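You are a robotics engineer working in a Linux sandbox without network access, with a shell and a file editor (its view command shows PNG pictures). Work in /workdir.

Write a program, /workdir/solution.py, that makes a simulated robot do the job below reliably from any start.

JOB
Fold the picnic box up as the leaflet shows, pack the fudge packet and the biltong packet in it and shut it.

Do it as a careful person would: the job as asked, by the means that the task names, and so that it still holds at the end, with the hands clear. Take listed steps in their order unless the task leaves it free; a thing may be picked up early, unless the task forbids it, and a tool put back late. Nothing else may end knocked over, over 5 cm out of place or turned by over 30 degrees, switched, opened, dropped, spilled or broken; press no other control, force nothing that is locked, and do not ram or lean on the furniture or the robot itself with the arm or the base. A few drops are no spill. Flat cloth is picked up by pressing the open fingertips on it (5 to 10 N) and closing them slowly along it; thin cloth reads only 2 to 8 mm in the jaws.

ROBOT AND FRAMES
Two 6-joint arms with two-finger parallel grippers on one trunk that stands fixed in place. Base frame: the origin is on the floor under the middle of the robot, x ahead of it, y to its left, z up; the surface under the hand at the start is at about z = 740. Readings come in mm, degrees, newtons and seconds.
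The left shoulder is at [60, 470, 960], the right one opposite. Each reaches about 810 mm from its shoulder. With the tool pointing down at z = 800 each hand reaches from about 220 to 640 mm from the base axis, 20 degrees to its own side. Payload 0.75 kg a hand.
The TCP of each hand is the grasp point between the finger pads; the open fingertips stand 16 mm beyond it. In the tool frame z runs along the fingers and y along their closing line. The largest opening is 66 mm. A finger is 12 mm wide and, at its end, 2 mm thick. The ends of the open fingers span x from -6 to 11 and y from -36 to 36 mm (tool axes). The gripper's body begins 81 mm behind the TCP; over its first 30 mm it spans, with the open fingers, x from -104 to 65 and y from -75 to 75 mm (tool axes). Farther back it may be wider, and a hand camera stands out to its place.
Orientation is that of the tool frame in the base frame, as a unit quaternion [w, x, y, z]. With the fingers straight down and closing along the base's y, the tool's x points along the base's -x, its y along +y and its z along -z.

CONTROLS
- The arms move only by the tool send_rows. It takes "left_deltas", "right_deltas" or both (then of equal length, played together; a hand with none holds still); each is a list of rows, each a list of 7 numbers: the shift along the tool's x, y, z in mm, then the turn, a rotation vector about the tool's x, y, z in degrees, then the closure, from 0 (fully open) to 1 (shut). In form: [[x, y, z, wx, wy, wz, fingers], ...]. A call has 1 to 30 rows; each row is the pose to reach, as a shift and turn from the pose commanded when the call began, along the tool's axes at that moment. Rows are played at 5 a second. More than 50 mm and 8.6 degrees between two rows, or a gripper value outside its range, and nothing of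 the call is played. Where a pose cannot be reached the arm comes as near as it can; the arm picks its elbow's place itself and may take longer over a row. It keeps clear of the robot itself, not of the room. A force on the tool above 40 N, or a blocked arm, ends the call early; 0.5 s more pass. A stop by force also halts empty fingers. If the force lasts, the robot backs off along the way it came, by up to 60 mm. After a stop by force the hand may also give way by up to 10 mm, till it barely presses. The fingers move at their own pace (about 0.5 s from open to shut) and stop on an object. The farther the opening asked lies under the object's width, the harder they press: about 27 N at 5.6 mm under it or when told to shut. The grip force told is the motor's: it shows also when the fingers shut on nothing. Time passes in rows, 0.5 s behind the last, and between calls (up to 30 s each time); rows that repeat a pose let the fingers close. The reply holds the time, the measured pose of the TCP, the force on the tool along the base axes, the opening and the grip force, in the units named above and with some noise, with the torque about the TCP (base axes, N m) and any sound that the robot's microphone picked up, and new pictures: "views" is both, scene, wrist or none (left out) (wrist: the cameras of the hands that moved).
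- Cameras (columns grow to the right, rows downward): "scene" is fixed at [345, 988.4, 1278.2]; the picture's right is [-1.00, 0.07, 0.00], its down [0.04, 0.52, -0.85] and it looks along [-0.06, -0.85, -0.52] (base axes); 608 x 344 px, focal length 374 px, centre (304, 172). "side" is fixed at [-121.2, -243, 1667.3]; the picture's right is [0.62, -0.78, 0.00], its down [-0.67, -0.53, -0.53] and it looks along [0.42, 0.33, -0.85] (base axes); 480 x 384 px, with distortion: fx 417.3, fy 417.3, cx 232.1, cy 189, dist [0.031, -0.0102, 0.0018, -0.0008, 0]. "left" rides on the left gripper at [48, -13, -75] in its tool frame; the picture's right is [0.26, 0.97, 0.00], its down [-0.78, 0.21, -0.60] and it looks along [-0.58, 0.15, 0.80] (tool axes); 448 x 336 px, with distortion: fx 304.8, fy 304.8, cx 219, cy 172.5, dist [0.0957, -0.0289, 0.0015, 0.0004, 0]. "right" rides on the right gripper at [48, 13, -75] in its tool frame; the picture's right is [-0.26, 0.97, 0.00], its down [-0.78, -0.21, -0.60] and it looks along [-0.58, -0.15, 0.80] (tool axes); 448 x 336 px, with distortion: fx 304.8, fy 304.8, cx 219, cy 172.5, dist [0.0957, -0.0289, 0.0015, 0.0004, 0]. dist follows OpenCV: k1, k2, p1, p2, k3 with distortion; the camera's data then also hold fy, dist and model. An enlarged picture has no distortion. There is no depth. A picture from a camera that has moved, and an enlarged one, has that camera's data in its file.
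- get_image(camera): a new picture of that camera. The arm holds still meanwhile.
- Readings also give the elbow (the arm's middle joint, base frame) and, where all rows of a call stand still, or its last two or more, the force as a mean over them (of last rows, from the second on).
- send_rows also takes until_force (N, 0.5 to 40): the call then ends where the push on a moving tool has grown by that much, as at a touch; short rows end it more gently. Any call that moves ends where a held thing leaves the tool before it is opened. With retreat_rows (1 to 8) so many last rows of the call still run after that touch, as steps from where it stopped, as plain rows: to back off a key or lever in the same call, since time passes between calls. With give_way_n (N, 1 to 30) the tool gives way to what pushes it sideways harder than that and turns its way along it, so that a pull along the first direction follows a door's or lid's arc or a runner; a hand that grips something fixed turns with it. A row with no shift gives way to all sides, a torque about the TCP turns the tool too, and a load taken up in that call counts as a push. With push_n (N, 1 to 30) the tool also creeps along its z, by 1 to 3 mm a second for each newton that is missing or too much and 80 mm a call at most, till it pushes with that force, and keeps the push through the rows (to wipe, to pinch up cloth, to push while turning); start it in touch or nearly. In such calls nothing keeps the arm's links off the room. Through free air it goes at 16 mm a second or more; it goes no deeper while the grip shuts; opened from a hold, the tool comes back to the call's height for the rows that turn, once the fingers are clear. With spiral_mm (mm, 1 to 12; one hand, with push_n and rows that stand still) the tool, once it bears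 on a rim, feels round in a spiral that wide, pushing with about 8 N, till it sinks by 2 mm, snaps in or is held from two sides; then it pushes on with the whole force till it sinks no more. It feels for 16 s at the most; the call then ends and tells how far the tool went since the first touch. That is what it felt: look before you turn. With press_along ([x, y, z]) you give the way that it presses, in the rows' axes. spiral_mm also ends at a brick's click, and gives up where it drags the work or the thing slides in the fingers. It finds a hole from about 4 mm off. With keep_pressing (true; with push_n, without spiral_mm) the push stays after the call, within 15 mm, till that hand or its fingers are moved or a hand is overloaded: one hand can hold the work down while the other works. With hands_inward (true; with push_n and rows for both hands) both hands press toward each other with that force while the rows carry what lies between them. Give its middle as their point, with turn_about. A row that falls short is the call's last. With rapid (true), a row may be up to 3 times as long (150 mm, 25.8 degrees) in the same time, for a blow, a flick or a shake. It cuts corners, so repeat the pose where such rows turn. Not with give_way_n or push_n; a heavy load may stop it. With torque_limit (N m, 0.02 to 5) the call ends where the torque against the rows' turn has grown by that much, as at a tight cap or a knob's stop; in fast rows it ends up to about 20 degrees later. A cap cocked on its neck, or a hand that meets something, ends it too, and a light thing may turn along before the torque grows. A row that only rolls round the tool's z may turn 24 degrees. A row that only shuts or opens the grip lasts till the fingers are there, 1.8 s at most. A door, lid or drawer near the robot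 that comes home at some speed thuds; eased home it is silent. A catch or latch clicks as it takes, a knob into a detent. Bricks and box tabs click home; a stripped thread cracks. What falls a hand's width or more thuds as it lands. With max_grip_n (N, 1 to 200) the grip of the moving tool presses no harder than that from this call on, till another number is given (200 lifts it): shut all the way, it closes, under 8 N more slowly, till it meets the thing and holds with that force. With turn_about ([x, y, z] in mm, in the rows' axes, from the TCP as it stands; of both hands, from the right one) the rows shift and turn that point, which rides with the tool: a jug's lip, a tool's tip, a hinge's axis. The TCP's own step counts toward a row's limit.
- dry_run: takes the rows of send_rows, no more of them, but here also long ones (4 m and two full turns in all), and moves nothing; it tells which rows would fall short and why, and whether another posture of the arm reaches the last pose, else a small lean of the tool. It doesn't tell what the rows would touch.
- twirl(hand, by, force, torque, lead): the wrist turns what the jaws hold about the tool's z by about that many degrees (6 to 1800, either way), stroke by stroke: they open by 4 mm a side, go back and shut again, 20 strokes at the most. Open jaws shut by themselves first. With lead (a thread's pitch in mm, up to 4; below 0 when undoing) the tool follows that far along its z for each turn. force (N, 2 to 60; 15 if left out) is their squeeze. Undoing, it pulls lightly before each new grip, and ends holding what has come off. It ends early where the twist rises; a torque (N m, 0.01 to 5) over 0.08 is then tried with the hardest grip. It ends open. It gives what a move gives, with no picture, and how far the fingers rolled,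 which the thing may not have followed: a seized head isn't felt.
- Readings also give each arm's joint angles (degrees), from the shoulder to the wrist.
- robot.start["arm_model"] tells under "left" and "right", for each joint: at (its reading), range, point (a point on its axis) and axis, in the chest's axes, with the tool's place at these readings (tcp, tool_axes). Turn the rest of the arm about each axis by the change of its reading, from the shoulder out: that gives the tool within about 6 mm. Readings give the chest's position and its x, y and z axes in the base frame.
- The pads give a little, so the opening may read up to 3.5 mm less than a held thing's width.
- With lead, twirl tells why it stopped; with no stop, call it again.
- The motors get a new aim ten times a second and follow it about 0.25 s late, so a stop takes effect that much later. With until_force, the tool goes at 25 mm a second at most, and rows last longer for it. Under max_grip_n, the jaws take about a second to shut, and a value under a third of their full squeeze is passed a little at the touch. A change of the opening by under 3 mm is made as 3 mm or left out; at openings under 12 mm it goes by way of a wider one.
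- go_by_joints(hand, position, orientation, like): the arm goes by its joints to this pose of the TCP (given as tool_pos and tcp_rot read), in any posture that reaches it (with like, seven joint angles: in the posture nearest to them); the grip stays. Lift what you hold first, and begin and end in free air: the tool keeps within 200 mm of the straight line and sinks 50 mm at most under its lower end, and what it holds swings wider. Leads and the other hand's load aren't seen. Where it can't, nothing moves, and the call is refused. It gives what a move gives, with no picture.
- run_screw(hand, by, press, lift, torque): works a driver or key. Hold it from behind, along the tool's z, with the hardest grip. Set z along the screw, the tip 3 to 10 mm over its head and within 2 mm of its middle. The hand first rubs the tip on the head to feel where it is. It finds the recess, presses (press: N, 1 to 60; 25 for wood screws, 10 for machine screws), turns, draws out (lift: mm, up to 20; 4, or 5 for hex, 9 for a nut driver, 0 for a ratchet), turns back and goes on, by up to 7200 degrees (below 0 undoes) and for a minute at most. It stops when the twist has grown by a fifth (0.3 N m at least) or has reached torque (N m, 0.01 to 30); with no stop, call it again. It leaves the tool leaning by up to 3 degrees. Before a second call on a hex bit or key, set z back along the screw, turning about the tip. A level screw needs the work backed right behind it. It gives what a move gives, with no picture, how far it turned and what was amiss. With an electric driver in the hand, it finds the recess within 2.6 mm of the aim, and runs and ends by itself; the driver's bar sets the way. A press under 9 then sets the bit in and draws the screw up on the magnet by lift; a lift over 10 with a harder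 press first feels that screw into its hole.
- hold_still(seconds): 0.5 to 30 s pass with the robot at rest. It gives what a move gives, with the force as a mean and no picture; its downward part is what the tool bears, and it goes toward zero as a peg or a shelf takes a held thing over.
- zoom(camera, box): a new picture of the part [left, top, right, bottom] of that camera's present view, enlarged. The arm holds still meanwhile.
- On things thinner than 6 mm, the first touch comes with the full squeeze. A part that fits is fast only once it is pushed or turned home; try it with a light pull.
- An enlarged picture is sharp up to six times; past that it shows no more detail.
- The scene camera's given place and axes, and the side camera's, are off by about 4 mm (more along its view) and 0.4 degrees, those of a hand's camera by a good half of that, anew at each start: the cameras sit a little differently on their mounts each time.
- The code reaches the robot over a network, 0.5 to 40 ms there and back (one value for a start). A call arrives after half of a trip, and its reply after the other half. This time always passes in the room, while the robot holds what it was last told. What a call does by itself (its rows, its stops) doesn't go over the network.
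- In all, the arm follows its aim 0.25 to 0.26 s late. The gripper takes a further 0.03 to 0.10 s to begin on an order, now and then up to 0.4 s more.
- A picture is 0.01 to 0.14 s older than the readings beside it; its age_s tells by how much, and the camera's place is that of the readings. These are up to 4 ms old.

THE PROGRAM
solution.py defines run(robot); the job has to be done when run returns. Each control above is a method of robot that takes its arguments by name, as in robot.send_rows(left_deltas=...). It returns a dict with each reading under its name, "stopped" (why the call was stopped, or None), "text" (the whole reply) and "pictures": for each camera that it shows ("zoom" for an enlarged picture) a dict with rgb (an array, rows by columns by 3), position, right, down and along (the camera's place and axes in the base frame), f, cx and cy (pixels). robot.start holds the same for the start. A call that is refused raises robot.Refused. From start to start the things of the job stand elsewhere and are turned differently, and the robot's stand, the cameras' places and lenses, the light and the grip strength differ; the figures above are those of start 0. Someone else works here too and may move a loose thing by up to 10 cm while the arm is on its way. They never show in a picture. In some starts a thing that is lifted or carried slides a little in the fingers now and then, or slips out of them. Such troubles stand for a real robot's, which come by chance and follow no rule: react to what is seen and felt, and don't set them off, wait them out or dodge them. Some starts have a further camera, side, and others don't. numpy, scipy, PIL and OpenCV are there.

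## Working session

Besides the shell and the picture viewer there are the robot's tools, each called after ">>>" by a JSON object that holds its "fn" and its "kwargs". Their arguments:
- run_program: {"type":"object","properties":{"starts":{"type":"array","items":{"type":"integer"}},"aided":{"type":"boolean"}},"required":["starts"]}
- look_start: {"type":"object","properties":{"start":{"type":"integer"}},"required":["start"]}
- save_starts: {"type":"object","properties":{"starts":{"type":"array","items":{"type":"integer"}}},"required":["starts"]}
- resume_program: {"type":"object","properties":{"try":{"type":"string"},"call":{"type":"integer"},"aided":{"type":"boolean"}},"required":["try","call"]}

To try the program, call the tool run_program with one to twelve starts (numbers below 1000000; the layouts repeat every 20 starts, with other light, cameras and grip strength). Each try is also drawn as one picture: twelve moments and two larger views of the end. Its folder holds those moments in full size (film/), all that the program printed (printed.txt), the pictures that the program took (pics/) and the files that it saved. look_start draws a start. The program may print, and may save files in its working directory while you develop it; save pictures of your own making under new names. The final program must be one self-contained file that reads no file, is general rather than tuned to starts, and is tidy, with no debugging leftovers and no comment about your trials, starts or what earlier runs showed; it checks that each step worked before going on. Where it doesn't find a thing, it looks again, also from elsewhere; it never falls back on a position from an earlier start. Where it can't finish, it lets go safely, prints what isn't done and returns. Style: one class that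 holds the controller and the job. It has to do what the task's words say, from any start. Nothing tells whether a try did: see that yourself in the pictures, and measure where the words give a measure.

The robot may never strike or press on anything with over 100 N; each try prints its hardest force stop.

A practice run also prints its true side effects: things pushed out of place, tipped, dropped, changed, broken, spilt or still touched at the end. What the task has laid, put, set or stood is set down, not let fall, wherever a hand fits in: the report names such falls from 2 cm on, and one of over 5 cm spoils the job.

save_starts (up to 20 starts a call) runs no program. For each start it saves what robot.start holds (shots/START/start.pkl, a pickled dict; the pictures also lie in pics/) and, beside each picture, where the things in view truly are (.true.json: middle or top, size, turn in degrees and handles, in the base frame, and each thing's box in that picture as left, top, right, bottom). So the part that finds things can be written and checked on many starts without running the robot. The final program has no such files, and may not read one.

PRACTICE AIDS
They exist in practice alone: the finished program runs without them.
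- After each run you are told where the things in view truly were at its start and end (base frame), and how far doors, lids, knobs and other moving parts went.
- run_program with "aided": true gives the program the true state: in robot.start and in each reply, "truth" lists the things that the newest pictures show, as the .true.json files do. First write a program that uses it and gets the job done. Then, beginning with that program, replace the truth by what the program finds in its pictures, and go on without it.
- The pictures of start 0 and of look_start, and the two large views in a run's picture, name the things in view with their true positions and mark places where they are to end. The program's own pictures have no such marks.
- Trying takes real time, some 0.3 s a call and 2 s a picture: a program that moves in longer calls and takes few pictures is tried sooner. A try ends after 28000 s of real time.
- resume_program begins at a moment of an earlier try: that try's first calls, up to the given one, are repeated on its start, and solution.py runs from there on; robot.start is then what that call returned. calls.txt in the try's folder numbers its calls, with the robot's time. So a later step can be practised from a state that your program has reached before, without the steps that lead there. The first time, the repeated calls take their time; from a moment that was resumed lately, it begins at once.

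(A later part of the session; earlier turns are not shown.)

```bash
cd /workdir; cat dev/st1.py dev/st2.py dev/st3.py
```

```text
def sd(a): return math.sin(math.radians(a))
def cd(a): return math.cos(math.radians(a))
class X:
    def __init__(s,c,cal):
        s.c=c; s.T=Two(c,cal); s.L,s.R=s.T.L,s.T.R; s.S=Scene(c,s.T)
    def W(s,*p): return s.S.W(*p)
    def look(s,tag,at=(0,0,40),w=400,cam='scene'): s.S.look(tag,cam,at,w); s.S.upd()
    def ang(s,n): return s.c.truth[n]['now']
    def go(s,a,wps,pt=Z3,mm=25,deg=6,dF=5,**kw): return s.T.go(a,a.line(wps,pt,mm,deg,dF),**kw)
    def hop(s,a,p,R,g,pt,z=830):
        p0,R0=a.goal(); p0=p0+R0@pt
        if p0[2]<z-3: s.go(a,[(A(p0[0],p0[1],z),None,None,Z3)],pt,dF=99)
        s.T.go(a,a.joint(A(p[0],p[1],max(z,p[2])),R,g,pt))
        if p[2]<z: s.go(a,[(p,)],pt,20)
    def hold(s,a,u,v,R,N=25,z=830,F=Z3):
        t=TIP(); s.hop(a,s.W(u,v,14),s.S.Q@R,1,t,z); s.go(a,[(s.W(u,v,2.8),),(None,None,None,F+A(0,0,-N))],t,5)
    def free(s,a,z=830):
        t=TIP(); s.go(a,[(None,None,None,Z3)],t,dF=10); p,R=a.goal(); p=p+R@t; s.go(a,[(A(p[0],p[1],z),)],t)
    def aside(s,a):
        k=1 if a.h=='left' else -1; s.free(a); R=a.goal()[1]; s.T.go(a,a.joint(A(350,s.S.B[1]+k*210,850),Rx(-k*20)@DOWN,None,TIP()))
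    def track(s,a,pts,R,side):
        # pts: (point, gap, force[, R]) for the finger on that side of the hand
        out=[]
        for p,g,F,*r in pts:
            R=r[0] if r else R; t=TIP(side*g/2); q=a.ik(p-R@t,R); F=A(*F); out.append((q,1-g/66,F,a.bend(q,F,t)))
        return out
    def off(s,a,o,n): return (a.at(o)-a.goal()[0]-a.goal()[1]@o)@n
    def wait(s,t): s.c.note(s.c.robot.hold_still(seconds=t))
    def side(s,k,presses=((145,10),)):
        name='right side' if k>0 else 'left side'; L,R=s.L,s.R; Q=s.S.Q; n=Q@A(k,0,0)
        s.hold(R,-60*k,0,Rx(35)@DOWN if k>0 else Rz(-15)@Rx(42)@Rz(15)@DOWN,F=3*n); hp=lambda:s.W(86.5*k,42,1.4); P=lambda b,r:arcp(hp(),n,b,r)[0]; N=lambda b:-n*sd(b)+A(0,0,cd(b))
        r,o,Rh=s.lift(L,P,n,53.2,-k,lambda:s.ang(name),G=58 if k>0 else 66,roll=4 if k>0 else 2); s.stroke(L,P,n,53.2,o,r,60)
        s.T.go(L,s.track(L,[(P(b,r),g,-H*n) for g,b,r,H in ((50,72,45,5),(42,85,42,4),(34,100,42,4),(26,112,42,4))],Rh,-k))
        for top,t in presses:
            s.T.go(L,s.track(L,[(P(b,43),22 if b<130 else 14,F*N(b)) for b,F in ((112,4),(122,4.5),(133,5),(139,6),(145,7),(150,11),(153,13)) if b<=top],Rh,-k))
            if t: s.wait(t)
            s.look(f'over {top} {t}',(60*k,0,40),300)
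            s.T.go(L,s.track(L,[(P(b,43),g,F*N(b)) for b,g,F in ((135,22,3),(120,26,1),(105,34,0),(90,42,0),(75,50,0),(65,58,0))],Rh,-k))
        s.go(L,[(P(65,43)+A(0,0,40),)],o); s.aside(L); s.free(R); s.look('rest',(60*k,0,40),300)
    def ear(s,a,ku,kv,tilt=20):
        name=f"{'right' if ku>0 else 'left'} {'back' if kv>0 else 'front'} ear"; Q=s.S.Q; sign=-ku*kv
        R=Q@Rx(-kv*tilt)@upright(A(ku,0,0),sign); R0=Q@Rx(-kv*tilt)@Ry(5*ku)@upright(A(ku,0,0),sign); P=lambda u,v,z:s.W(u*ku,v*kv,z); o=TIP(sign*22.5)
        s.hop(a,P(116,124,62),R0,1-45/66,o)
        s.go(a,[(P(116,124,15),),(P(88,126,15),),(P(75,122,15),),(P(64,113,16),),(P(57,100,18),R),(P(55,84,22),)],o,9)
        s.T.go(a,s.track(a,[(P(55,84,22),g,Z3) for g in (34,23,13,13)],R,sign)+s.track(a,[(P(u,v,24),g,Z3) for u,v,g in ((45,92,13),(48,100,13),(50,104,26),(51,105,40),(52,105,54),(52,105,66),(52,103,66),(51,97,66),(49,88,66),(48,78,66),(48,66,66),(50,54,66))],R,-sign))
        s.T.go(a,[(a.ik(P(87,54,24)-R@TIP(),R),g,Z3,np.zeros(6)) for g in (.2,.4,.6,.8,1,1,1)]); s.wait(2); s.look('flat',(70*ku,90*kv,30),260); print('   gap',s.c.r[a.h+'_finger_gap'],s.c.r[a.h+'_grasp_force'])
        s.T.go(a,a.stay(.6)+a.stay(.3)); s.go(a,[(P(87,54,90),)],TIP(),16); s.look(name)
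    def ears(s):
        L,R=s.L,s.R
        s.hold(R,0,-20,Rx(32)@DOWN,20); s.ear(L,1,1); s.ear(L,-1,1); s.aside(L); s.aside(R)
        s.hold(L,0,20,Rx(-32)@DOWN,20); s.ear(R,1,-1,32); s.ear(R,-1,-1,20); s.aside(R); s.free(L)
    def stroke(s,a,P,n,Ln,o,r,top,H=6):
        Z=A(0,0,1); e=P(r,Ln); h=min(e[2]-740,9); z=e[2]-740-h; out=P(0,Ln+8)
        s.go(a,[(out+Z*(z+3),),(out+Z*z,None,None,(0,0,-3 if z<.5 else 0))],o,5)
        V=7 if z<.5 else 1; s.go(a,[(e-Z*h,None,None,-H*n*.5-V*Z),(None,None,None,-H*n-V*Z),(None,None,None,-H*n)],o,3,dF=3)
        s.go(a,[(P(b,Ln)-Z*h,None,None,-H*n) for b in np.linspace(r+3,top,int((top-r)/6)+1)],o)
        print(f'   stroke from {r} to {top}: off {s.off(a,o,n):.1f} gf {s.c.r[a.h+"_grasp_force"]} tip',s.S.inv(a.at(o)))
    def lift(s,a,P,n,Ln,sign,rest,G=50,roll=5,H=6,top=40,need=6,pre=np.eye(3)):
        o=TIP(sign*G/2); R=pre@lean(n,-roll)@upright(n,sign); Z=A(0,0,1)
        s.hop(a,P(0,Ln+8)+Z*9,R,1-G/66,o)
        for k in range(6):
            r=rest()
            if r>=need: return r,o,R
            s.stroke(a,P,n,Ln,o,r,top,H)
            s.go(a,[(P(top*.6,Ln),None,None,-2*n),(P(top*.3,Ln+4),None,None,Z3),(P(0,Ln+10)+Z*10,)],o,8,dF=3); s.look('lift',s.S.inv(P(0,0)),260)
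        raise RuntimeError('no lift')
    def precrease(s,held=False):
        L,R=s.L,s.R; Q=s.S.Q; n=Q@A(0,-1,0); Z=A(0,0,1)
        if not held: s.hold(L,0,-103,Rx(-45)@DOWN)
        P=lambda b,r:arcp(s.W(0,-144.5,1.4)+6.8*(n*cd(b/2)+Z*sd(b/2)),n,b,r)[0]
        r0=s.lift(R,P,n,51.2,-1,lambda:s.ang('wall top')+s.ang('inner wall'),top=48,need=6,H=7,roll=15)[0]
        U=lean(n,-40)@upright(n,-1); G=24; o=TIP(-G/2); h=P(r0,51.2)[2]-740; r1=51.2-.8*h
        s.go(R,[(P(0,66)+Z*12,U,1-G/66),(P(0,62)+Z*3,),(P(0,60)+Z,None,None,(0,0,-2))],o,8)
        s.go(R,[(P(0,r1)+Z,None,None,-4*n-Z)]+[(P(b,r),None,None,-3*n) for b,r in ((6,r1-1),(14,min(r1-2,44)),(24,41),(36,40),(50,40),(65,40),(80,40),(95,40))],o,8,dF=2)
        s.T.go(R,s.track(R,[(P(b,38),g,3*(-n*sd(b)+Z*cd(b))) for b,g in ((105,18),(115,12),(125,6),(135,0),(143,0),(150,0))],U,-1)); o=TIP(); s.wait(3); s.look('pre',(0,-120,30),300)
        s.go(R,[(P(130,42),None,None,Z3),(P(95,45),),(P(70,60),),(P(70,60)+Z*30,)],o,15,dF=9); s.free(L); s.look('pre2',(0,-120,30),300)
    def front(s):
        L,R=s.L,s.R; Q=s.S.Q; n=Q@A(0,-1,0); Z=A(0,0,1); h0=s.W(0,-91.5,1.4); U=upright(n,-1); o=TIP(-33)
        s.hold(L,0,10,Rx(-35)@DOWN)
        P=lambda b,r:arcp(h0,n,b,r)[0]
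        s.hop(R,P(0,85)+Z*70,lean(n,-45)@U,0,o); s.go(R,[(P(0,85)+Z*20,),(P(0,70)+Z*5,),(P(0,64)+Z*1.5,None,None,(0,0,-3))],o,8); s.look('ready',(0,-120,30),300)
        s.go(R,[(P(0,55)+Z*1.5,None,None,-4*n-Z)]+[(P(b,r),None,None,-4*n) for b,r in ((8,52),(16,50),(25,47),(35,45))],o,4); s.look('35',(0,-120,30),300)
        s.go(R,[(P(b,44),None,None,-3.5*n) for b in (45,55,65,75,86)],o,6); s.look('86',(0,-90,30),300)
        D=lambda v,z:h0-n*v+Z*z; pts=[]
        for zo,vi,zi in ((42,46,82),(38,45,73),(35,43,65),(32,39,56),(30,35,48),(28,31,41),(28,27,36),(28,22,32),(28,17,29.5),(28,12,28)):
            vo=-3.5; pts.append((D(vo,zo),math.hypot(vi-vo,zi-zo),-4*n-Z*(zi<66)*3,lean(n,-math.degrees(math.atan2(zi-zo,vi-vo)))@U))
        for k in (0,5):
            s.T.go(R,s.track(R,pts[k:k+5],None,-1)); s.look('down',(0,-90,30),300); s.tips(R)
        s.go(R,[(D(3.4,20),U,None,-4*n)],TIP(),4); r=s.T.go(R,R.stay(1)*4); print(r['text']); s.look('pinch',(0,-90,30),300); s.tips(R)
        s.T.go(R,R.stay(.6)*2); s.go(R,[(None,None,None,Z3),(D(3.4,90),)],TIP()); s.look('front',(0,-90,30),300)
    def tips(s,a): s.S.tips(a)
    def drag(s,x,y,yaw,grips,N=12):
        t=TIP(); T=s.T; hands=[a for a,*_ in grips]; z=A(0,0,-N)
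        for a,u,v,R in grips: s.hop(a,s.W(u,v,14),R,1,t)
        T.settle(*hands); T.run(**{a.h[0].upper():a.line([(s.W(u,v,2.8),),(None,None,None,z)],t,5) for a,u,v,R in grips})
        loc=[s.S.inv(a.at(t)) for a in hands]; B1,Q1=A(x,y,740),Rz(yaw); mu=.3
        for it in range(5):
            now=[a.at(t) for a in hands]; end=[B1+Q1@p for p in loc]; err=max(np.linalg.norm((a-b)[:2]) for a,b in zip(now,end)); print('   drag',it,err,now)
            if err<3.5: break
            d0=now[0]-now[1]; d1=end[0]-end[1]; turn=math.degrees(math.atan2(d0[0]*d1[1]-d0[1]*d1[0],d0[:2]@d1[:2])); n=math.ceil(err/12)+1; P={}
            for a,p in zip(hands,now):
                m0,m1=sum(now)/2,sum(end)/2; way=[m0+(m1-m0)*f+Rz(turn*f)@(p-m0) for f in np.linspace(0,1,n+1)]; R=a.goal()[1]; P[a.h[0].upper()]=[]
                for p0,p1 in zip(way,way[1:]):
                    d=(p1-p0)*A(1,1,0); p1=A(p1[0],p1[1],742.8); P[a.h[0].upper()]+=s.track(a,[(p1,0,z+d/np.linalg.norm(d)*min(1,np.linalg.norm(d)*n/err*1.5)*mu*N)],R,1)
            T.run(**P); mu+=.08
        T.run(**{a.h[0].upper():s.track(a,[(A(*a.at(t)[:2],h),0,F) for h,F in ((742.8,z),(742.8,z/2),(744,Z3),(755,Z3),(785,Z3),(815,Z3))],a.goal()[1],1) for a in hands}); s.look('dragged',(0,50,0),700)
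    def limit(s,a,R,g,pt,y,z=740):
        # nearest x that the point can take
        p0,R0=s.c.cmd[a.h]; lo,hi=170,290
        while hi-lo>2:
            x=(lo+hi)/2; rows=[[float(v) for v in (*(R0.T@(A(*P)-R@pt-p0)),*lg(R0.T@R),g)] for P in ((330,y,860),(330,y,z),(x,y,z))]
            r=s.c.note(s.c.robot.dry_run(**{a.h+'_deltas':rows}))
            if any('short' in k for k in r): lo=x
            else: hi=x
        return hi
    def side2(s,k,top=145,t=10):
        name='right side' if k>0 else 'left side'; L,R=s.L,s.R; Q=s.S.Q; n=Q@A(k,0,0); Z=A(0,0,1)
        s.hold(R,-60*k,0,Rx(35)@DOWN if k>0 else Rz(-15)@Rx(42)@Rz(15)@DOWN,F=3*n); hp=lambda:s.W(86.5*k,15,1.4); P=lambda b,r:arcp(hp(),n,b,r)[0]; N=lambda b:-n*sd(b)+A(0,0,cd(b))
        o=A(8,0,16); Rh=Q@Rz(180)@DOWN
        s.hop(L,P(0,61)+Z*9,Rh,1,o)
        for i in range(4):
            r=s.ang(name)
            if r>6: break
            s.stroke(L,P,n,53.2,o,r,40); s.look('up',(86*k,15,20),200)
            s.go(L,[(P(24,53),None,None,-2*n),(P(12,57),None,None,Z3),(P(0,63)+Z*10,)],o,8,dF=3); s.look('lift',(86*k,15,20),200)
        else: raise RuntimeError('no lift')
        s.stroke(L,P,n,53.2,o,r,60); s.look('60',(86*k,15,20),200)
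        s.go(L,[(P(b,r),None,None,-H*n) for b,r,H in ((72,45,5),(85,42,4),(100,42,4))]+[(P(b,43),None,None,F*N(b)) for b,F in ((112,4),(122,4.5),(133,5),(139,6),(145,7))],o)
        s.wait(t); s.look(f'over {top} {t}',(60*k,0,40),300)
        s.go(L,[(P(b,43),None,None,F*N(b)) for b,F in ((135,3),(120,1),(105,0),(90,0),(75,0),(65,0))]+[(P(65,43)+Z*40,)],o); s.aside(L); s.free(R); s.look('rest',(60*k,0,40),300)
    def front2(s,held=False,F=5,dv=0,dz=0,fine=True):
        L,R=s.L,s.R; Q=s.S.Q; n=Q@A(0,-1,0); Z=A(0,0,1); U=upright(n,-1); lk=lambda t:s.look(t,(0,-100,40),300)
        if not held: s.hold(L,0,10,Rx(-35)@DOWN)
        P=lambda b,r:arcp(s.W(0,-91.5,1.4),n,b,r)[0]
        r0=s.lift(R,P,n,111,-1,lambda:s.ang('front wall')+(s.ang('wall top')+s.ang('inner wall'))/2,top=42,need=5,H=6,roll=15)[0]
        h0=s.W(0,-91.5+dv,1.4+dz); P=lambda b,r:arcp(h0,n,b,r)[0]; V=lambda a:lean(n,-a)@U; o=TIP(-25); e=P(r0,111)[2]-740; r1=111-.5*(e-3)
        s.go(R,[(P(0,121)+Z*3,V(28)),(P(0,r1)+Z*2,None,None,-2.5*n)],o,6)
        s.go(R,[(P(b,r),V(a),None,-2*n) for b,r,a in ((8,r1-4,30),(18,r1-8,35),(30,92,40),(45,88,45),(60,86,45),(72,86,45))],o,14); lk('72')
        s.go(R,[(P(50,95),None,None,Z3),(P(30,110),),(P(20,142),)],o,20); s.T.go(R,R.stay(1)*2); lk('rest'); r0=s.ang('front wall'); h0=s.W(0,-91.5+dv,1.4+dz)
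        fl=lambda b:P(b,111)-(n*cd(59)+Z*sd(59))*28 if b<59 else P(b,83+(b-59)*.3)
        s.go(R,[(fl(r0)+n*10,),(fl(r0),None,None,-2*n)],TIP(2),10)
        s.T.go(R,s.track(R,[(fl(b),float(np.clip((b-45)*1.4,0,50)),-2*n) for b in np.linspace(r0+5,88,9)],V(45),1)); lk('up')
        D=lambda v,z:h0-n*v+Z*z; pts=[]
        for vo,zo,vi,zi,H,V in ((-32,58,3,93,3,0),(-26,57,9,92,4,1),(-19,55,16,89,3,1),(-12,51,24,84,2,1),(-9,47,30,78,1,1),(-7,42,35,70,1,2),(-6,38,38,62,1,2),(-5,36,40,55,1,3),(-4,33,40,47,1,F),(-3,31,38,39,2,F),(-2,29,34,33,2,3),(-2,27,28,27,3,2),(-2,24,21,24,3,0),(-2,22,15,22,3,0)):
            pts.append((D(vo,zo),math.hypot(vi-vo,zi-zo),-H*n-Z*V,lean(n,-math.degrees(math.atan2(zi-zo,vi-vo)))@U))
        for i,j in ((0,5),(5,8),(8,11),(11,14)):
            s.T.go(R,s.track(R,pts[i:j],None,-1)); lk('down'); fine and s.tips(R)
        s.go(R,[(D(3.4,14),U,1-22/66,-2*n),(D(3.4,9),)],TIP(),4); lk('low'); r=s.T.go(R,R.stay(1)*4); print(r['text'][-300:]); lk('pinch'); s.tips(R)
        s.T.go(R,R.stay(.6)*2); s.go(R,[(None,None,None,Z3),(D(3.4,90),)],TIP()); lk('front')
    def nudge(s,a,k,v=30):
        n=s.S.Q@A(k,0,0); sg=1; R=s.S.Q@Rx(-15)@upright(A(1,0,0),sg); o=TIP(sg*k*20)
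        s.hop(a,s.W(108*k,v,42),R,1-40/66,o); s.go(a,[(s.W(87*k,v,42),)],o,5); s.go(a,[(s.W(98*k,v,45),),(s.W(98*k,v,90),)],o,15); s.look('nudge')
class X(X):
    def front2(s,held=False,dv=0,dz=0,fine=True,stop=False,up=4,a0=-12,a1=0,zt=15):
        L,R=s.L,s.R; Q=s.S.Q; n=Q@A(0,-1,0); Z=A(0,0,1); U=upright(n,-1); lk=lambda t:s.look(t,(0,-100,40),300)
        if not held: s.hold(L,0,40,Rx(-35)@DOWN,18)
        P=lambda b,r:arcp(s.W(0,-91.5,1.4),n,b,r)[0]
        r0=s.lift(R,P,n,111,-1,lambda:s.ang('front wall')+(s.ang('wall top')+s.ang('inner wall'))/2,top=42,need=3,H=6,roll=15)[0]
        h0=s.W(0,-91.5+dv,1.4+dz); P=lambda b,r:arcp(h0,n,b,r)[0]; V=lambda a:lean(n,-a)@U; o=TIP(-25); e=P(r0,111)[2]-740; r1=111-.5*(e-3)
        s.go(R,[(P(0,121)+Z*3,V(28)),(P(0,r1)+Z*2,None,None,-2.5*n)],o,6)
        s.go(R,[(P(b,r),V(a),None,-2*n) for b,r,a in ((8,r1-4,30),(18,r1-8,35),(30,92,40),(45,88,45),(60,86,45),(72,86,45))],o,14); lk('72')
        s.go(R,[(P(50,95),None,None,Z3),(P(30,110),),(P(20,142),)],o,20); s.T.go(R,R.stay(1)*2); lk('rest'); r0=s.ang('front wall'); h0=s.W(0,-91.5+dv,1.4+dz)
        fl=lambda b:P(b,111)-(n*cd(59)+Z*sd(59))*28 if b<59 else P(b,83+(b-59)*.3)
        s.go(R,[(fl(r0)+n*10,),(fl(r0),None,None,-2*n)],TIP(2),10)
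        s.T.go(R,s.track(R,[(fl(b),float(np.clip((b-45)*1.4,0,50)),-2*n) for b in np.linspace(r0+5,88,9)],V(45),1)); lk('up')
        D=lambda v,z:h0-n*v+Z*z; pts=[]
        for vo,zo,vi,zi,H,V in ((-32,58,3,93,3,0),(-26,56,10,93,4,1),(-20,52,18,90,3,1),(-14,47,26,85,2,1),(-11,42,33,79,1,1),(-9,36,39,71,1,2),(-7,30,43,62,1,2),(-6,25,45,54,1,3),(-5,21,45,46,1,4),(-4,18,43,37,1,4),(-3,16,39,29,1,3),(-2,15,34,23,2,2),(-2,15,29,18,3,1),(-2,15,25,15.5,3,0)):
            pts.append((D(vo,zo),math.hypot(vi-vo,zi-zo),-H*n-Z*V,lean(n,-math.degrees(math.atan2(zi-zo,vi-vo)))@U))
        for i,j in ((0,5),(5,8),(8,11),(11,14)):
            s.T.go(R,s.track(R,pts[i:j],None,-1)); lk('down'); fine and s.tips(R)
        tl=lambda a:lean(n,-a)@U; vo=lambda a:-2+min(a,0)*.65
        s.T.go(R,s.track(R,[(D(vo(a0*f),zt),25+abs(a0)*.6*f*(a0<0),-2*n,tl(a0*f)) for f in (.5,1)],U,-1)); lk('low')
        r=s.T.go(R,s.track(R,[(D(vo(a)+2*f,zt),g,-2*n+Z*up,tl(a)) for f,g in ((0,22),(.1,18),(.25,14),(.4,11),(.6,7.5),(.8,7.5),(1,7.5),(1,7.5)) for a in [a0+(a1-a0)*f]],U,-1)); lk('pinch'); fine and s.tips(R); s.hear(r)
        if stop: return
        for grip,push in ((200,12),(200,22),(200,26)):
            r=s.go(R,[(D(3.4,13),U,None,-2*n-Z*push)],TIP(),max_grip_n=grip); lk(f'low {grip} {push}'); fine and s.tips(R); s.hear(r)
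            if s.ang('wall top')>86: break
        s.go(R,[(D(3.4,13),U,None,-2*n)],TIP(),max_grip_n=200); lk('low')
        s.T.go(R,R.stay(.6)*2); s.go(R,[(None,None,None,Z3),(D(3.4,90),)],TIP()); lk('front')
    def hear(s,r):
        for k in r:
            if not k.startswith(('left','right','chest','time','stopped','text','pictures','truth')): print('   HEAR',k,r[k])
class X(X):
    def side(s,k,top=164,t=4):
        name='right side' if k>0 else 'left side'; L,R=s.L,s.R; Q=s.S.Q; n=Q@A(k,0,0)
        s.hold(R,-60*k,0,Rx(35)@DOWN if k>0 else Rz(-15)@Rx(42)@Rz(15)@DOWN,20,F=3*n); hp=lambda:s.W(86.5*k,42,1.4); P=lambda b,r:arcp(hp(),n,b,r)[0]; N=lambda b:-n*sd(b)+A(0,0,cd(b))
        r,o,Rh=s.lift(L,P,n,53.2,-k,lambda:s.ang(name),G=58 if k>0 else 66,roll=4 if k>0 else 2); s.stroke(L,P,n,53.2,o,r,60)
        s.T.go(L,s.track(L,[(P(b,r),g,-H*n) for g,b,r,H in ((50,72,45,5),(42,85,42,4),(34,100,42,4),(26,112,42,4))]+[(P(b,43),20,F*N(b)) for b,F in ((122,4.5),(133,5),(139,6),(145,8),(150,11),(155,14),(160,16))],Rh,-k))
        F=16; o=TIP(-k*10)
        for i in range(3):
            e=(L.at(o)-P(top,43))@A(0,0,1); print('   high by',round(e,1)); s.look('deep',(60*k,0,40),300); s.tips(L)
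            if e<2: break
            F=min(F+3,25); s.go(L,[(P(top,43),None,None,F*N(top))],o)
        s.wait(t); s.look(f'over {top} {t}',(60*k,0,40),300)
        s.T.go(L,s.track(L,[(P(b,43),g,F*N(b)) for b,g,F in ((148,20,6),(135,22,3),(120,26,1),(105,34,0),(92,42,0),(80,44,0))],Rh,-k))
        s.go(L,[(s.W(88*k,42,44),),(s.W(80*k,42,48),),(s.W(80*k,42,85),)],TIP(k*22),9); s.aside(L); s.free(R); s.look('rest',(60*k,0,40),300)
    def ear(s,a,ku,kv,tilt=20):
        name=f"{'right' if ku>0 else 'left'} {'back' if kv>0 else 'front'} ear"; Q=s.S.Q; sign=-ku*kv
        R=Q@Rx(-kv*tilt)@upright(A(ku,0,0),sign); R0=Q@Rx(-kv*tilt)@Ry(5*ku)@upright(A(ku,0,0),sign); P=lambda u,v,z:s.W(u*ku,v*kv,z); o=TIP(sign*27.5)
        s.hop(a,P(128,120,62),R0,1-55/66,o); s.go(a,[(P(128,120,15),)],o,12); o=TIP(sign*22.5)
        s.go(a,[(P(112,122,15),None,1-45/66),(P(88,126,15),),(P(75,122,15),),(P(64,113,16),),(P(57,100,18),R),(P(55,84,22),)],o,9)
        s.T.go(a,s.track(a,[(P(55,84,22),g,Z3) for g in (34,23,13,13)],R,sign)+s.track(a,[(P(u,v,24),g,Z3) for u,v,g in ((45,92,13),(48,100,13),(50,104,26),(51,105,40),(52,105,54),(52,105,66),(52,103,66),(51,97,66),(49,88,66),(48,78,66),(48,66,66),(50,54,66))],R,-sign))
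        s.T.go(a,[(a.ik(P(85,54,24)-R@TIP(),R),g,Z3,np.zeros(6)) for g in (.2,.4,.6,.8,1,1,1)]); s.wait(1); s.look('flat',(70*ku,90*kv,30),260); print('   gap',s.c.r[a.h+'_finger_gap'],s.c.r[a.h+'_grasp_force'])
        s.T.go(a,s.track(a,[(P(88,54,z),g,Z3) for g,z in ((14,24),(22,24),(30,28),(38,34),(44,44),(44,58),(44,74),(44,90))],R,sign)); s.look(name)
    def nudge(s,a,k,v=30,tilt=-15):
        n=s.S.Q@A(k,0,0); sg=1; R=s.S.Q@Rx(tilt)@upright(A(1,0,0),sg); o=TIP(sg*k*20)
        s.hop(a,s.W(106*k,v,42),R,1-40/66,o); s.go(a,[(s.W(86*k,v,42),None,None,-n)],o,5); s.look('pushed'); s.go(a,[(s.W(98*k,v,45),None,None,Z3),(s.W(98*k,v,90),)],o,15); s.look('nudge')
    def ears(s):
        L,R=s.L,s.R
        s.hold(L,0,20,Rx(-32)@DOWN,18); s.ear(R,1,-1,32); s.ear(R,-1,-1,20); s.aside(R); s.aside(L)
        s.hold(R,0,-20,Rx(32)@DOWN,18); s.ear(L,1,1); s.ear(L,-1,1); s.nudge(L,-1,50); s.nudge(L,1,50); s.aside(L); s.aside(R)
```

```bash
cd /workdir; cat dev/st4.py dev/e26.py dev/e28.py dev/e29.py dev/e30.py dev/states.py; cat dev/loc dev/mk dev/rs dev/show
```

```text
class X(X):
    def chain(s,b,l,along,out=0,u=0):
        # point on the lid: along from its crease, out from its middle plane
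        t=b+l; return s.W(u,91.7+53*cd(b)+along*cd(t)+out*sd(t),1.4+53*sd(b)+along*sd(t)-out*cd(t))
    def dirn(s,t): return s.S.Q@A(0,cd(t),sd(t))
    def tool(s,el): return s.S.Q@Rx(el-90)@DOWN
    def back(s,held=False,fold=130):
        L,R=s.L,s.R; Q=s.S.Q; n=Q@A(0,1,0); Z=A(0,0,1); lk=lambda t:s.look(t,(0,200,90),600)
        if not held: s.hold(R,0,58,Rx(33)@DOWN,18)
        P=lambda b,r:arcp(s.W(0,144.7,1.4),n,b,r)[0]
        rest=lambda:s.ang('back wall')*1.24+s.ang('lid')+s.ang('lid flap')*.2
        r0=s.lift(L,P,n,216.8,1,rest,top=42,need=1.6,H=4,roll=15)[0]
        o=TIP(25); T=s.tool; s.go(L,[(P(0,229)+Z*3,T(62)),(P(0,217-.45*217*sd(r0))+Z*2,None,None,-1.5*n)],o,8)
        s.go(L,[(P(b,r),T(a),None,Z3) for b,r,a in ((r0+3,208,55),(14,204,48),(24,198,42),(36,190,38))],o,14); lk('scooped')
        s.T.go(L,s.track(L,[(P(36,190),g,Z3) for g in (38,26,14,4,0,0,0)],T(38),1)); lk('gripped'); s.tips(L)
        def pose(b,l,f,F=0): return (s.chain(b,l,173.4)+s.dirn(b+l+f)*16,T(b+l+f),None,s.dirn(b+l)*F)
        s.go(L,[pose(0,37,0),pose(10,32,0,4),pose(25,22,0,5),pose(45,10,0,4),pose(70,4,0,3),pose(90,0,0,2)],TIP(),22); s.wait(1); lk('back up')
        s.go(L,[pose(60,5,35),pose(35,8,75),pose(12,5,fold-25),pose(8,4,fold)],TIP(),25); s.wait(2); lk('flap')
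        s.go(L,[pose(20,6,95),pose(33,10,66)],TIP(),25); s.T.go(L,L.stay(.5)*2); s.go(L,[(pose(33,10,66)[0]+s.dirn(109)*55,)],TIP()); lk('rest')
    def wing(s,k,top=170,t=3,H=6):
        name='right lid wing' if k>0 else 'left lid wing'; L=s.L; Q=s.S.Q; n=Q@A(k,0,0); sign=-k; Ln=44.5
        P=lambda b,r:arcp(s.W(82.2*k,245,1.4),n,b,r)[0]; N=lambda b:-n*sd(b)+A(0,0,cd(b)); at=s.S.inv(P(0,0)); lk=lambda t:s.look(t,at,300)
        r,o,Rh=s.lift(L,P,n,Ln,sign,lambda:s.ang(name),G=50 if k>0 else 63,roll=4 if k>0 else 2,H=H); s.stroke(L,P,n,Ln,o,r,60)
        s.T.go(L,s.track(L,[(P(b,Ln-r),g,-H*n) for g,b,r,H in ((50,72,8,5),(42,85,11,4),(34,100,11,4),(26,112,11,4))]+[(P(b,Ln-10),g,F*N(b)) for b,g,F in ((122,20,4.5),(133,14,5),(143,14,6),(153,14,7),(163,14,8),(170,14,10)) if b<=top],Rh,sign))
        s.wait(t); lk(f'over {top}'); s.tips(L)
        s.T.go(L,s.track(L,[(P(b,Ln-10),g,F*N(b)) for b,g,F in ((155,14,5),(138,14,2),(120,26,1),(105,34,0),(90,38,0),(75,40,0))],Rh,sign))
        p=L.at(TIP(sign*20)); s.go(L,[(A(p[0],p[1],830),)],TIP(sign*20)); lk(name)
    def flatten(s,v=200):
        R=s.R; Q=s.S.Q; t=TIP(); b,l=s.ang('back wall'),s.ang('lid'); Rh=Q@Rx(35)@Rz(-90)@DOWN; a=v-144.7
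        s.hop(R,s.chain(b,l,a,-22),Rh,1,t,880); s.go(R,[(s.chain(b*f,l*f,a,-1.4),) for f in np.linspace(1,0,6)]+[(None,None,None,(0,0,-18))],t,12); s.look('held',(0,150,40),500)
    def away(s,a,z=880):
        k=1 if a.h=='left' else -1; s.free(a,z); s.T.go(a,a.joint(s.W(0,470 if k>0 else -200,z-740),Rx(-k*25)@DOWN,None,TIP()))
    def slide(s,x,y,yaw=0):
        R=s.R; p=A(0,-88,24); U=lambda Q:Q@Rx(6)@DOWN
        s.hop(R,s.W(*p),U(s.S.Q),1-36/66,TIP()); s.T.go(R,R.stay(1)*3)
        s.go(R,[(A(x,y,740)+Rz(yaw)@p,U(Rz(yaw)))],TIP(),14,3); s.T.settle(R); s.T.go(R,R.stay(.5)*2); s.free(R,840); s.look('slid',(0,50,40),600)
    def close(s,al=24,l0=48):
        L,R=s.L,s.R; Q=s.S.Q; T=s.tool; t=TIP(); lk=lambda t:s.look(t,(0,30,90),560); v=Q@A(0,1,0)
        s.hop(R,s.W(0,-106,30),T(135),1,t,850); s.go(R,[(s.W(0,-94.5,30),)],t,6)
        s.hop(L,s.W(0,345,42),T(30),1,t,850); s.go(L,[(s.W(0,290,42),)],t); lk('under')
        s.go(L,[(s.chain(b,l,a,2.5),T(e)) for b,l,a,e in ((30,8,160,25),(45,12,140,20),(62,15,105,20),(80,15,60,22),(90,12,25,25))],t,22); lk('up')
        s.go(L,[(s.chain(91,l,a,2.5),T(e),None,-v*F) for l,a,e,F in ((15,l0,28,1),(30,l0,32,1.5),(45,l0,40,2),(56,l0,46,2),(90-al,l0,52,1))],t,8); lk('ajar')
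        p=lambda f,z:s.W(0,91.7-f,54.4+z)
        s.go(R,[(p(215,-20),),(p(215,26),T(145)),(p(185,28),),(p(166,26),)],t,12); lk('tucked')
        s.T.run(L=L.line([(s.chain(90,83,l0,2),T(56))],t,2.6),R=R.line([(p(167,13),)],t,2.2)); lk('in')
        s.go(R,[(p(200,16),),(p(200,70),),(p(140,70),T(120))],t,16); lk('free')
        s.go(R,[(p(140,20),),(p(140,-1),None,None,(0,0,-3))],t,8); lk('pressed')
        s.free(L,880); s.free(R,880); s.wait(3); lk('shut')
def main(c,robot):
    x=X(c,CALS[12]); L,R=x.L,x.R
    x.drag(372,95,3,[(L,0,120,Rx(-15)@DOWN),(R,0,-125,Rx(25)@DOWN)]); x.aside(L)
    x.side(1); x.side(-1); x.ears(); x.front2(); x.aside(R); x.free(L); x.look('end')
def main(c,robot):
    x=X(c,CALS[12]); L,R=x.L,x.R; x.look('start')
    x.drag(340,85,3,[(L,0,125,Rx(-15)@DOWN),(R,0,-125,Rx(25)@DOWN)]); x.aside(R)
    x.front2(); x.aside(R); x.free(L); x.look('end')
def main(c,robot):
    x=X(c,CALS[12]); L,R=x.L,x.R
    if globals().get('LOCAL'): VIEW.update(az=175,el=20)
    x.back(); x.away(L,980); x.away(R); x.look('end',(0,200,90),600)
def main(c,robot):
    x=X(c,CALS[12]); L,R=x.L,x.R
    if globals().get('LOCAL'): VIEW.update(az=175,el=20)
    x.away(L,980); x.slide(375,-70); x.flatten(); x.wing(1); x.wing(-1); x.away(L); x.away(R); x.look('rest',(0,200,90),600); x.close()
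EARS={'right side':86,'left side':86,'right back ear':95,'left back ear':95,'right front ear':95,'left front ear':95}
S1={'right side':86,'right back ear':-11,'right front ear':-11}
E79=dict(EARS,**{'right side':78,'left side':79})
E82=dict(EARS,**{'right side':84,'left side':84,'right front ear':80,'left front ear':80})
def FS0(side,ear,wt,iw=0): return dict(EARS,**{'right side':side,'left side':side,'right front ear':ear,'left front ear':ear,'wall top':wt,'inner wall':iw})
def FS1(side,ear): return dict(ang=FS0(side,ear,0),rest={'right side':side-3.2,'left side':side-3.2,'right front ear':ear-3,'left front ear':ear-3})
def FS1(side,ear,sc=78.5): return dict(ang=FS0(side,ear,0),rest={'right side':sc,'left side':sc,'right front ear':ear-7,'left front ear':ear-7})

def TRAY(packed=True,**rest):
    a={'right side':91.3,'left side':91.3,'right back ear':102,'left back ear':96,'right front ear':90,'left front ear':90,'front wall':90,'wall top':90,'inner wall':90}
    r={'right side':90,'left side':90,'right back ear':95,'left back ear':90,'front wall':50,'wall top':48,'inner wall':55}
    for k,v in rest.items(): a[k.replace('_',' ')]=v; r[k.replace('_',' ')]=max(v-7,0)
    return dict(ang=a,rest=r,locked=True,packed=packed,mu_f=.9,mu_c=.9,grip=22)
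#!/usr/bin/env python3
# loc 'Sim args' files... : run main() on the local replica
import sys,time,traceback; sys.path.insert(0,'/workdir/dev')
from sim import *
exec(open("/workdir/dev/states.py").read())
for f in ('lib','kin','vis','arm'): exec(open(f'/workdir/dev/{f}.py').read())
t0=time.time(); rb=eval(f'Sim({sys.argv[1]})'); c=Ctl(rb); LOCAL=True; VIEW=dict(az=100,el=20)
for k in range(20): CALS[k]={h:[0]*9 for h in H}
Ctl.zoom_at=lambda s,cam,P,w:(s.note(rb.get_image('x')),rb.snap(str(len(s.log)-1),at=P,width=w,**VIEW))
for f in sys.argv[2:]: exec(open(f).read())
try: main(c,rb)
except Exception: traceback.print_exc(limit=-3)
finally:
    print(f'{time.time()-t0:.1f}s real, {rb.d.time:.0f}s sim, peak {rb.peak:.0f}',{'|'.join(k):float(v) for k,v in rb.hits.items() if any(w in k[0]+k[1] for w in ('rail','mount','cam','wrist','fore','upper','shelf','leaflet')) or ('finger' in k[0] and 'finger' in k[1] and k[0][0]!=k[1][0]) or ('packet' in k[0]+k[1] and 'table' not in k)}); print('near',getattr(rb,'near',0)); rb.save()
#!/bin/bash
cd /workdir; cat dev/lib.py dev/kin.py dev/vis.py "$@" dev/tail.py > solution.py; python3 -m py_compile solution.py; date
#!/usr/bin/env python3
# rs RUN CALL files... : build solution.py for a resume from that call
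import sys,pickle,subprocess
run,call=sys.argv[1],int(sys.argv[2])
L=pickle.load(open(f'/workdir/runs/{run}/log.pkl','rb'))
off=L[0].get('call0',0); i=call-off
k=max(j for j in range(i+1) if 'cmd' in L[j])
truth={}
for r in L[:i+1]:
    for t in r.get('truth',[]) or []: truth[t['name'].replace('picnic box ','')]=dict(t,t=r.get('time'))
cams={n:{k:(v.tolist() if hasattr(v,'tolist') else v) for k,v in p.items() if k!='rgb'}|{'shape':p['rgb'].shape if 'rgb' in p else p['shape']} for n,p in L[0]['cams'].items()} if 'cams' in L[0] else {n:{k:(v.tolist() if hasattr(v,'tolist') else v) for k,v in p.items() if k!='rgb'}|{'shape':p['rgb'].shape} for n,p in L[0]['pictures'].items()}
st={'call':call,'cmd':{h:[x.tolist() for x in v] for h,v in L[k]['cmd'].items()},'two':L[k].get('two'),'g':L[k].get('g'),'truth':truth,'cams':cams,
    'r':{a:b for a,b in L[k].items() if a not in('pictures','truth','cmd','text','two','cams','arm_model')}}
open('/workdir/dev/_st.py','w').write('RESUME='+repr(st).replace('array(','np.array(')+'\n')
subprocess.run(['/workdir/dev/mk','dev/_st.py',*sys.argv[3:]])
#!/bin/bash
# show [cols] [scale] [first] : output and montage of the newest run
cd /workdir; rm -f dev/m.png; D=$(ls -d runs/* | tail -1); cat $D/out.txt; F=$(ls $D/pics/*.png | grep -v /000_ | tail -n +${3:-1}); [ -n "$F" ] && python3 dev/mont.py dev/m.png ${1:-3} ${2:-0.7} $F; date
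```

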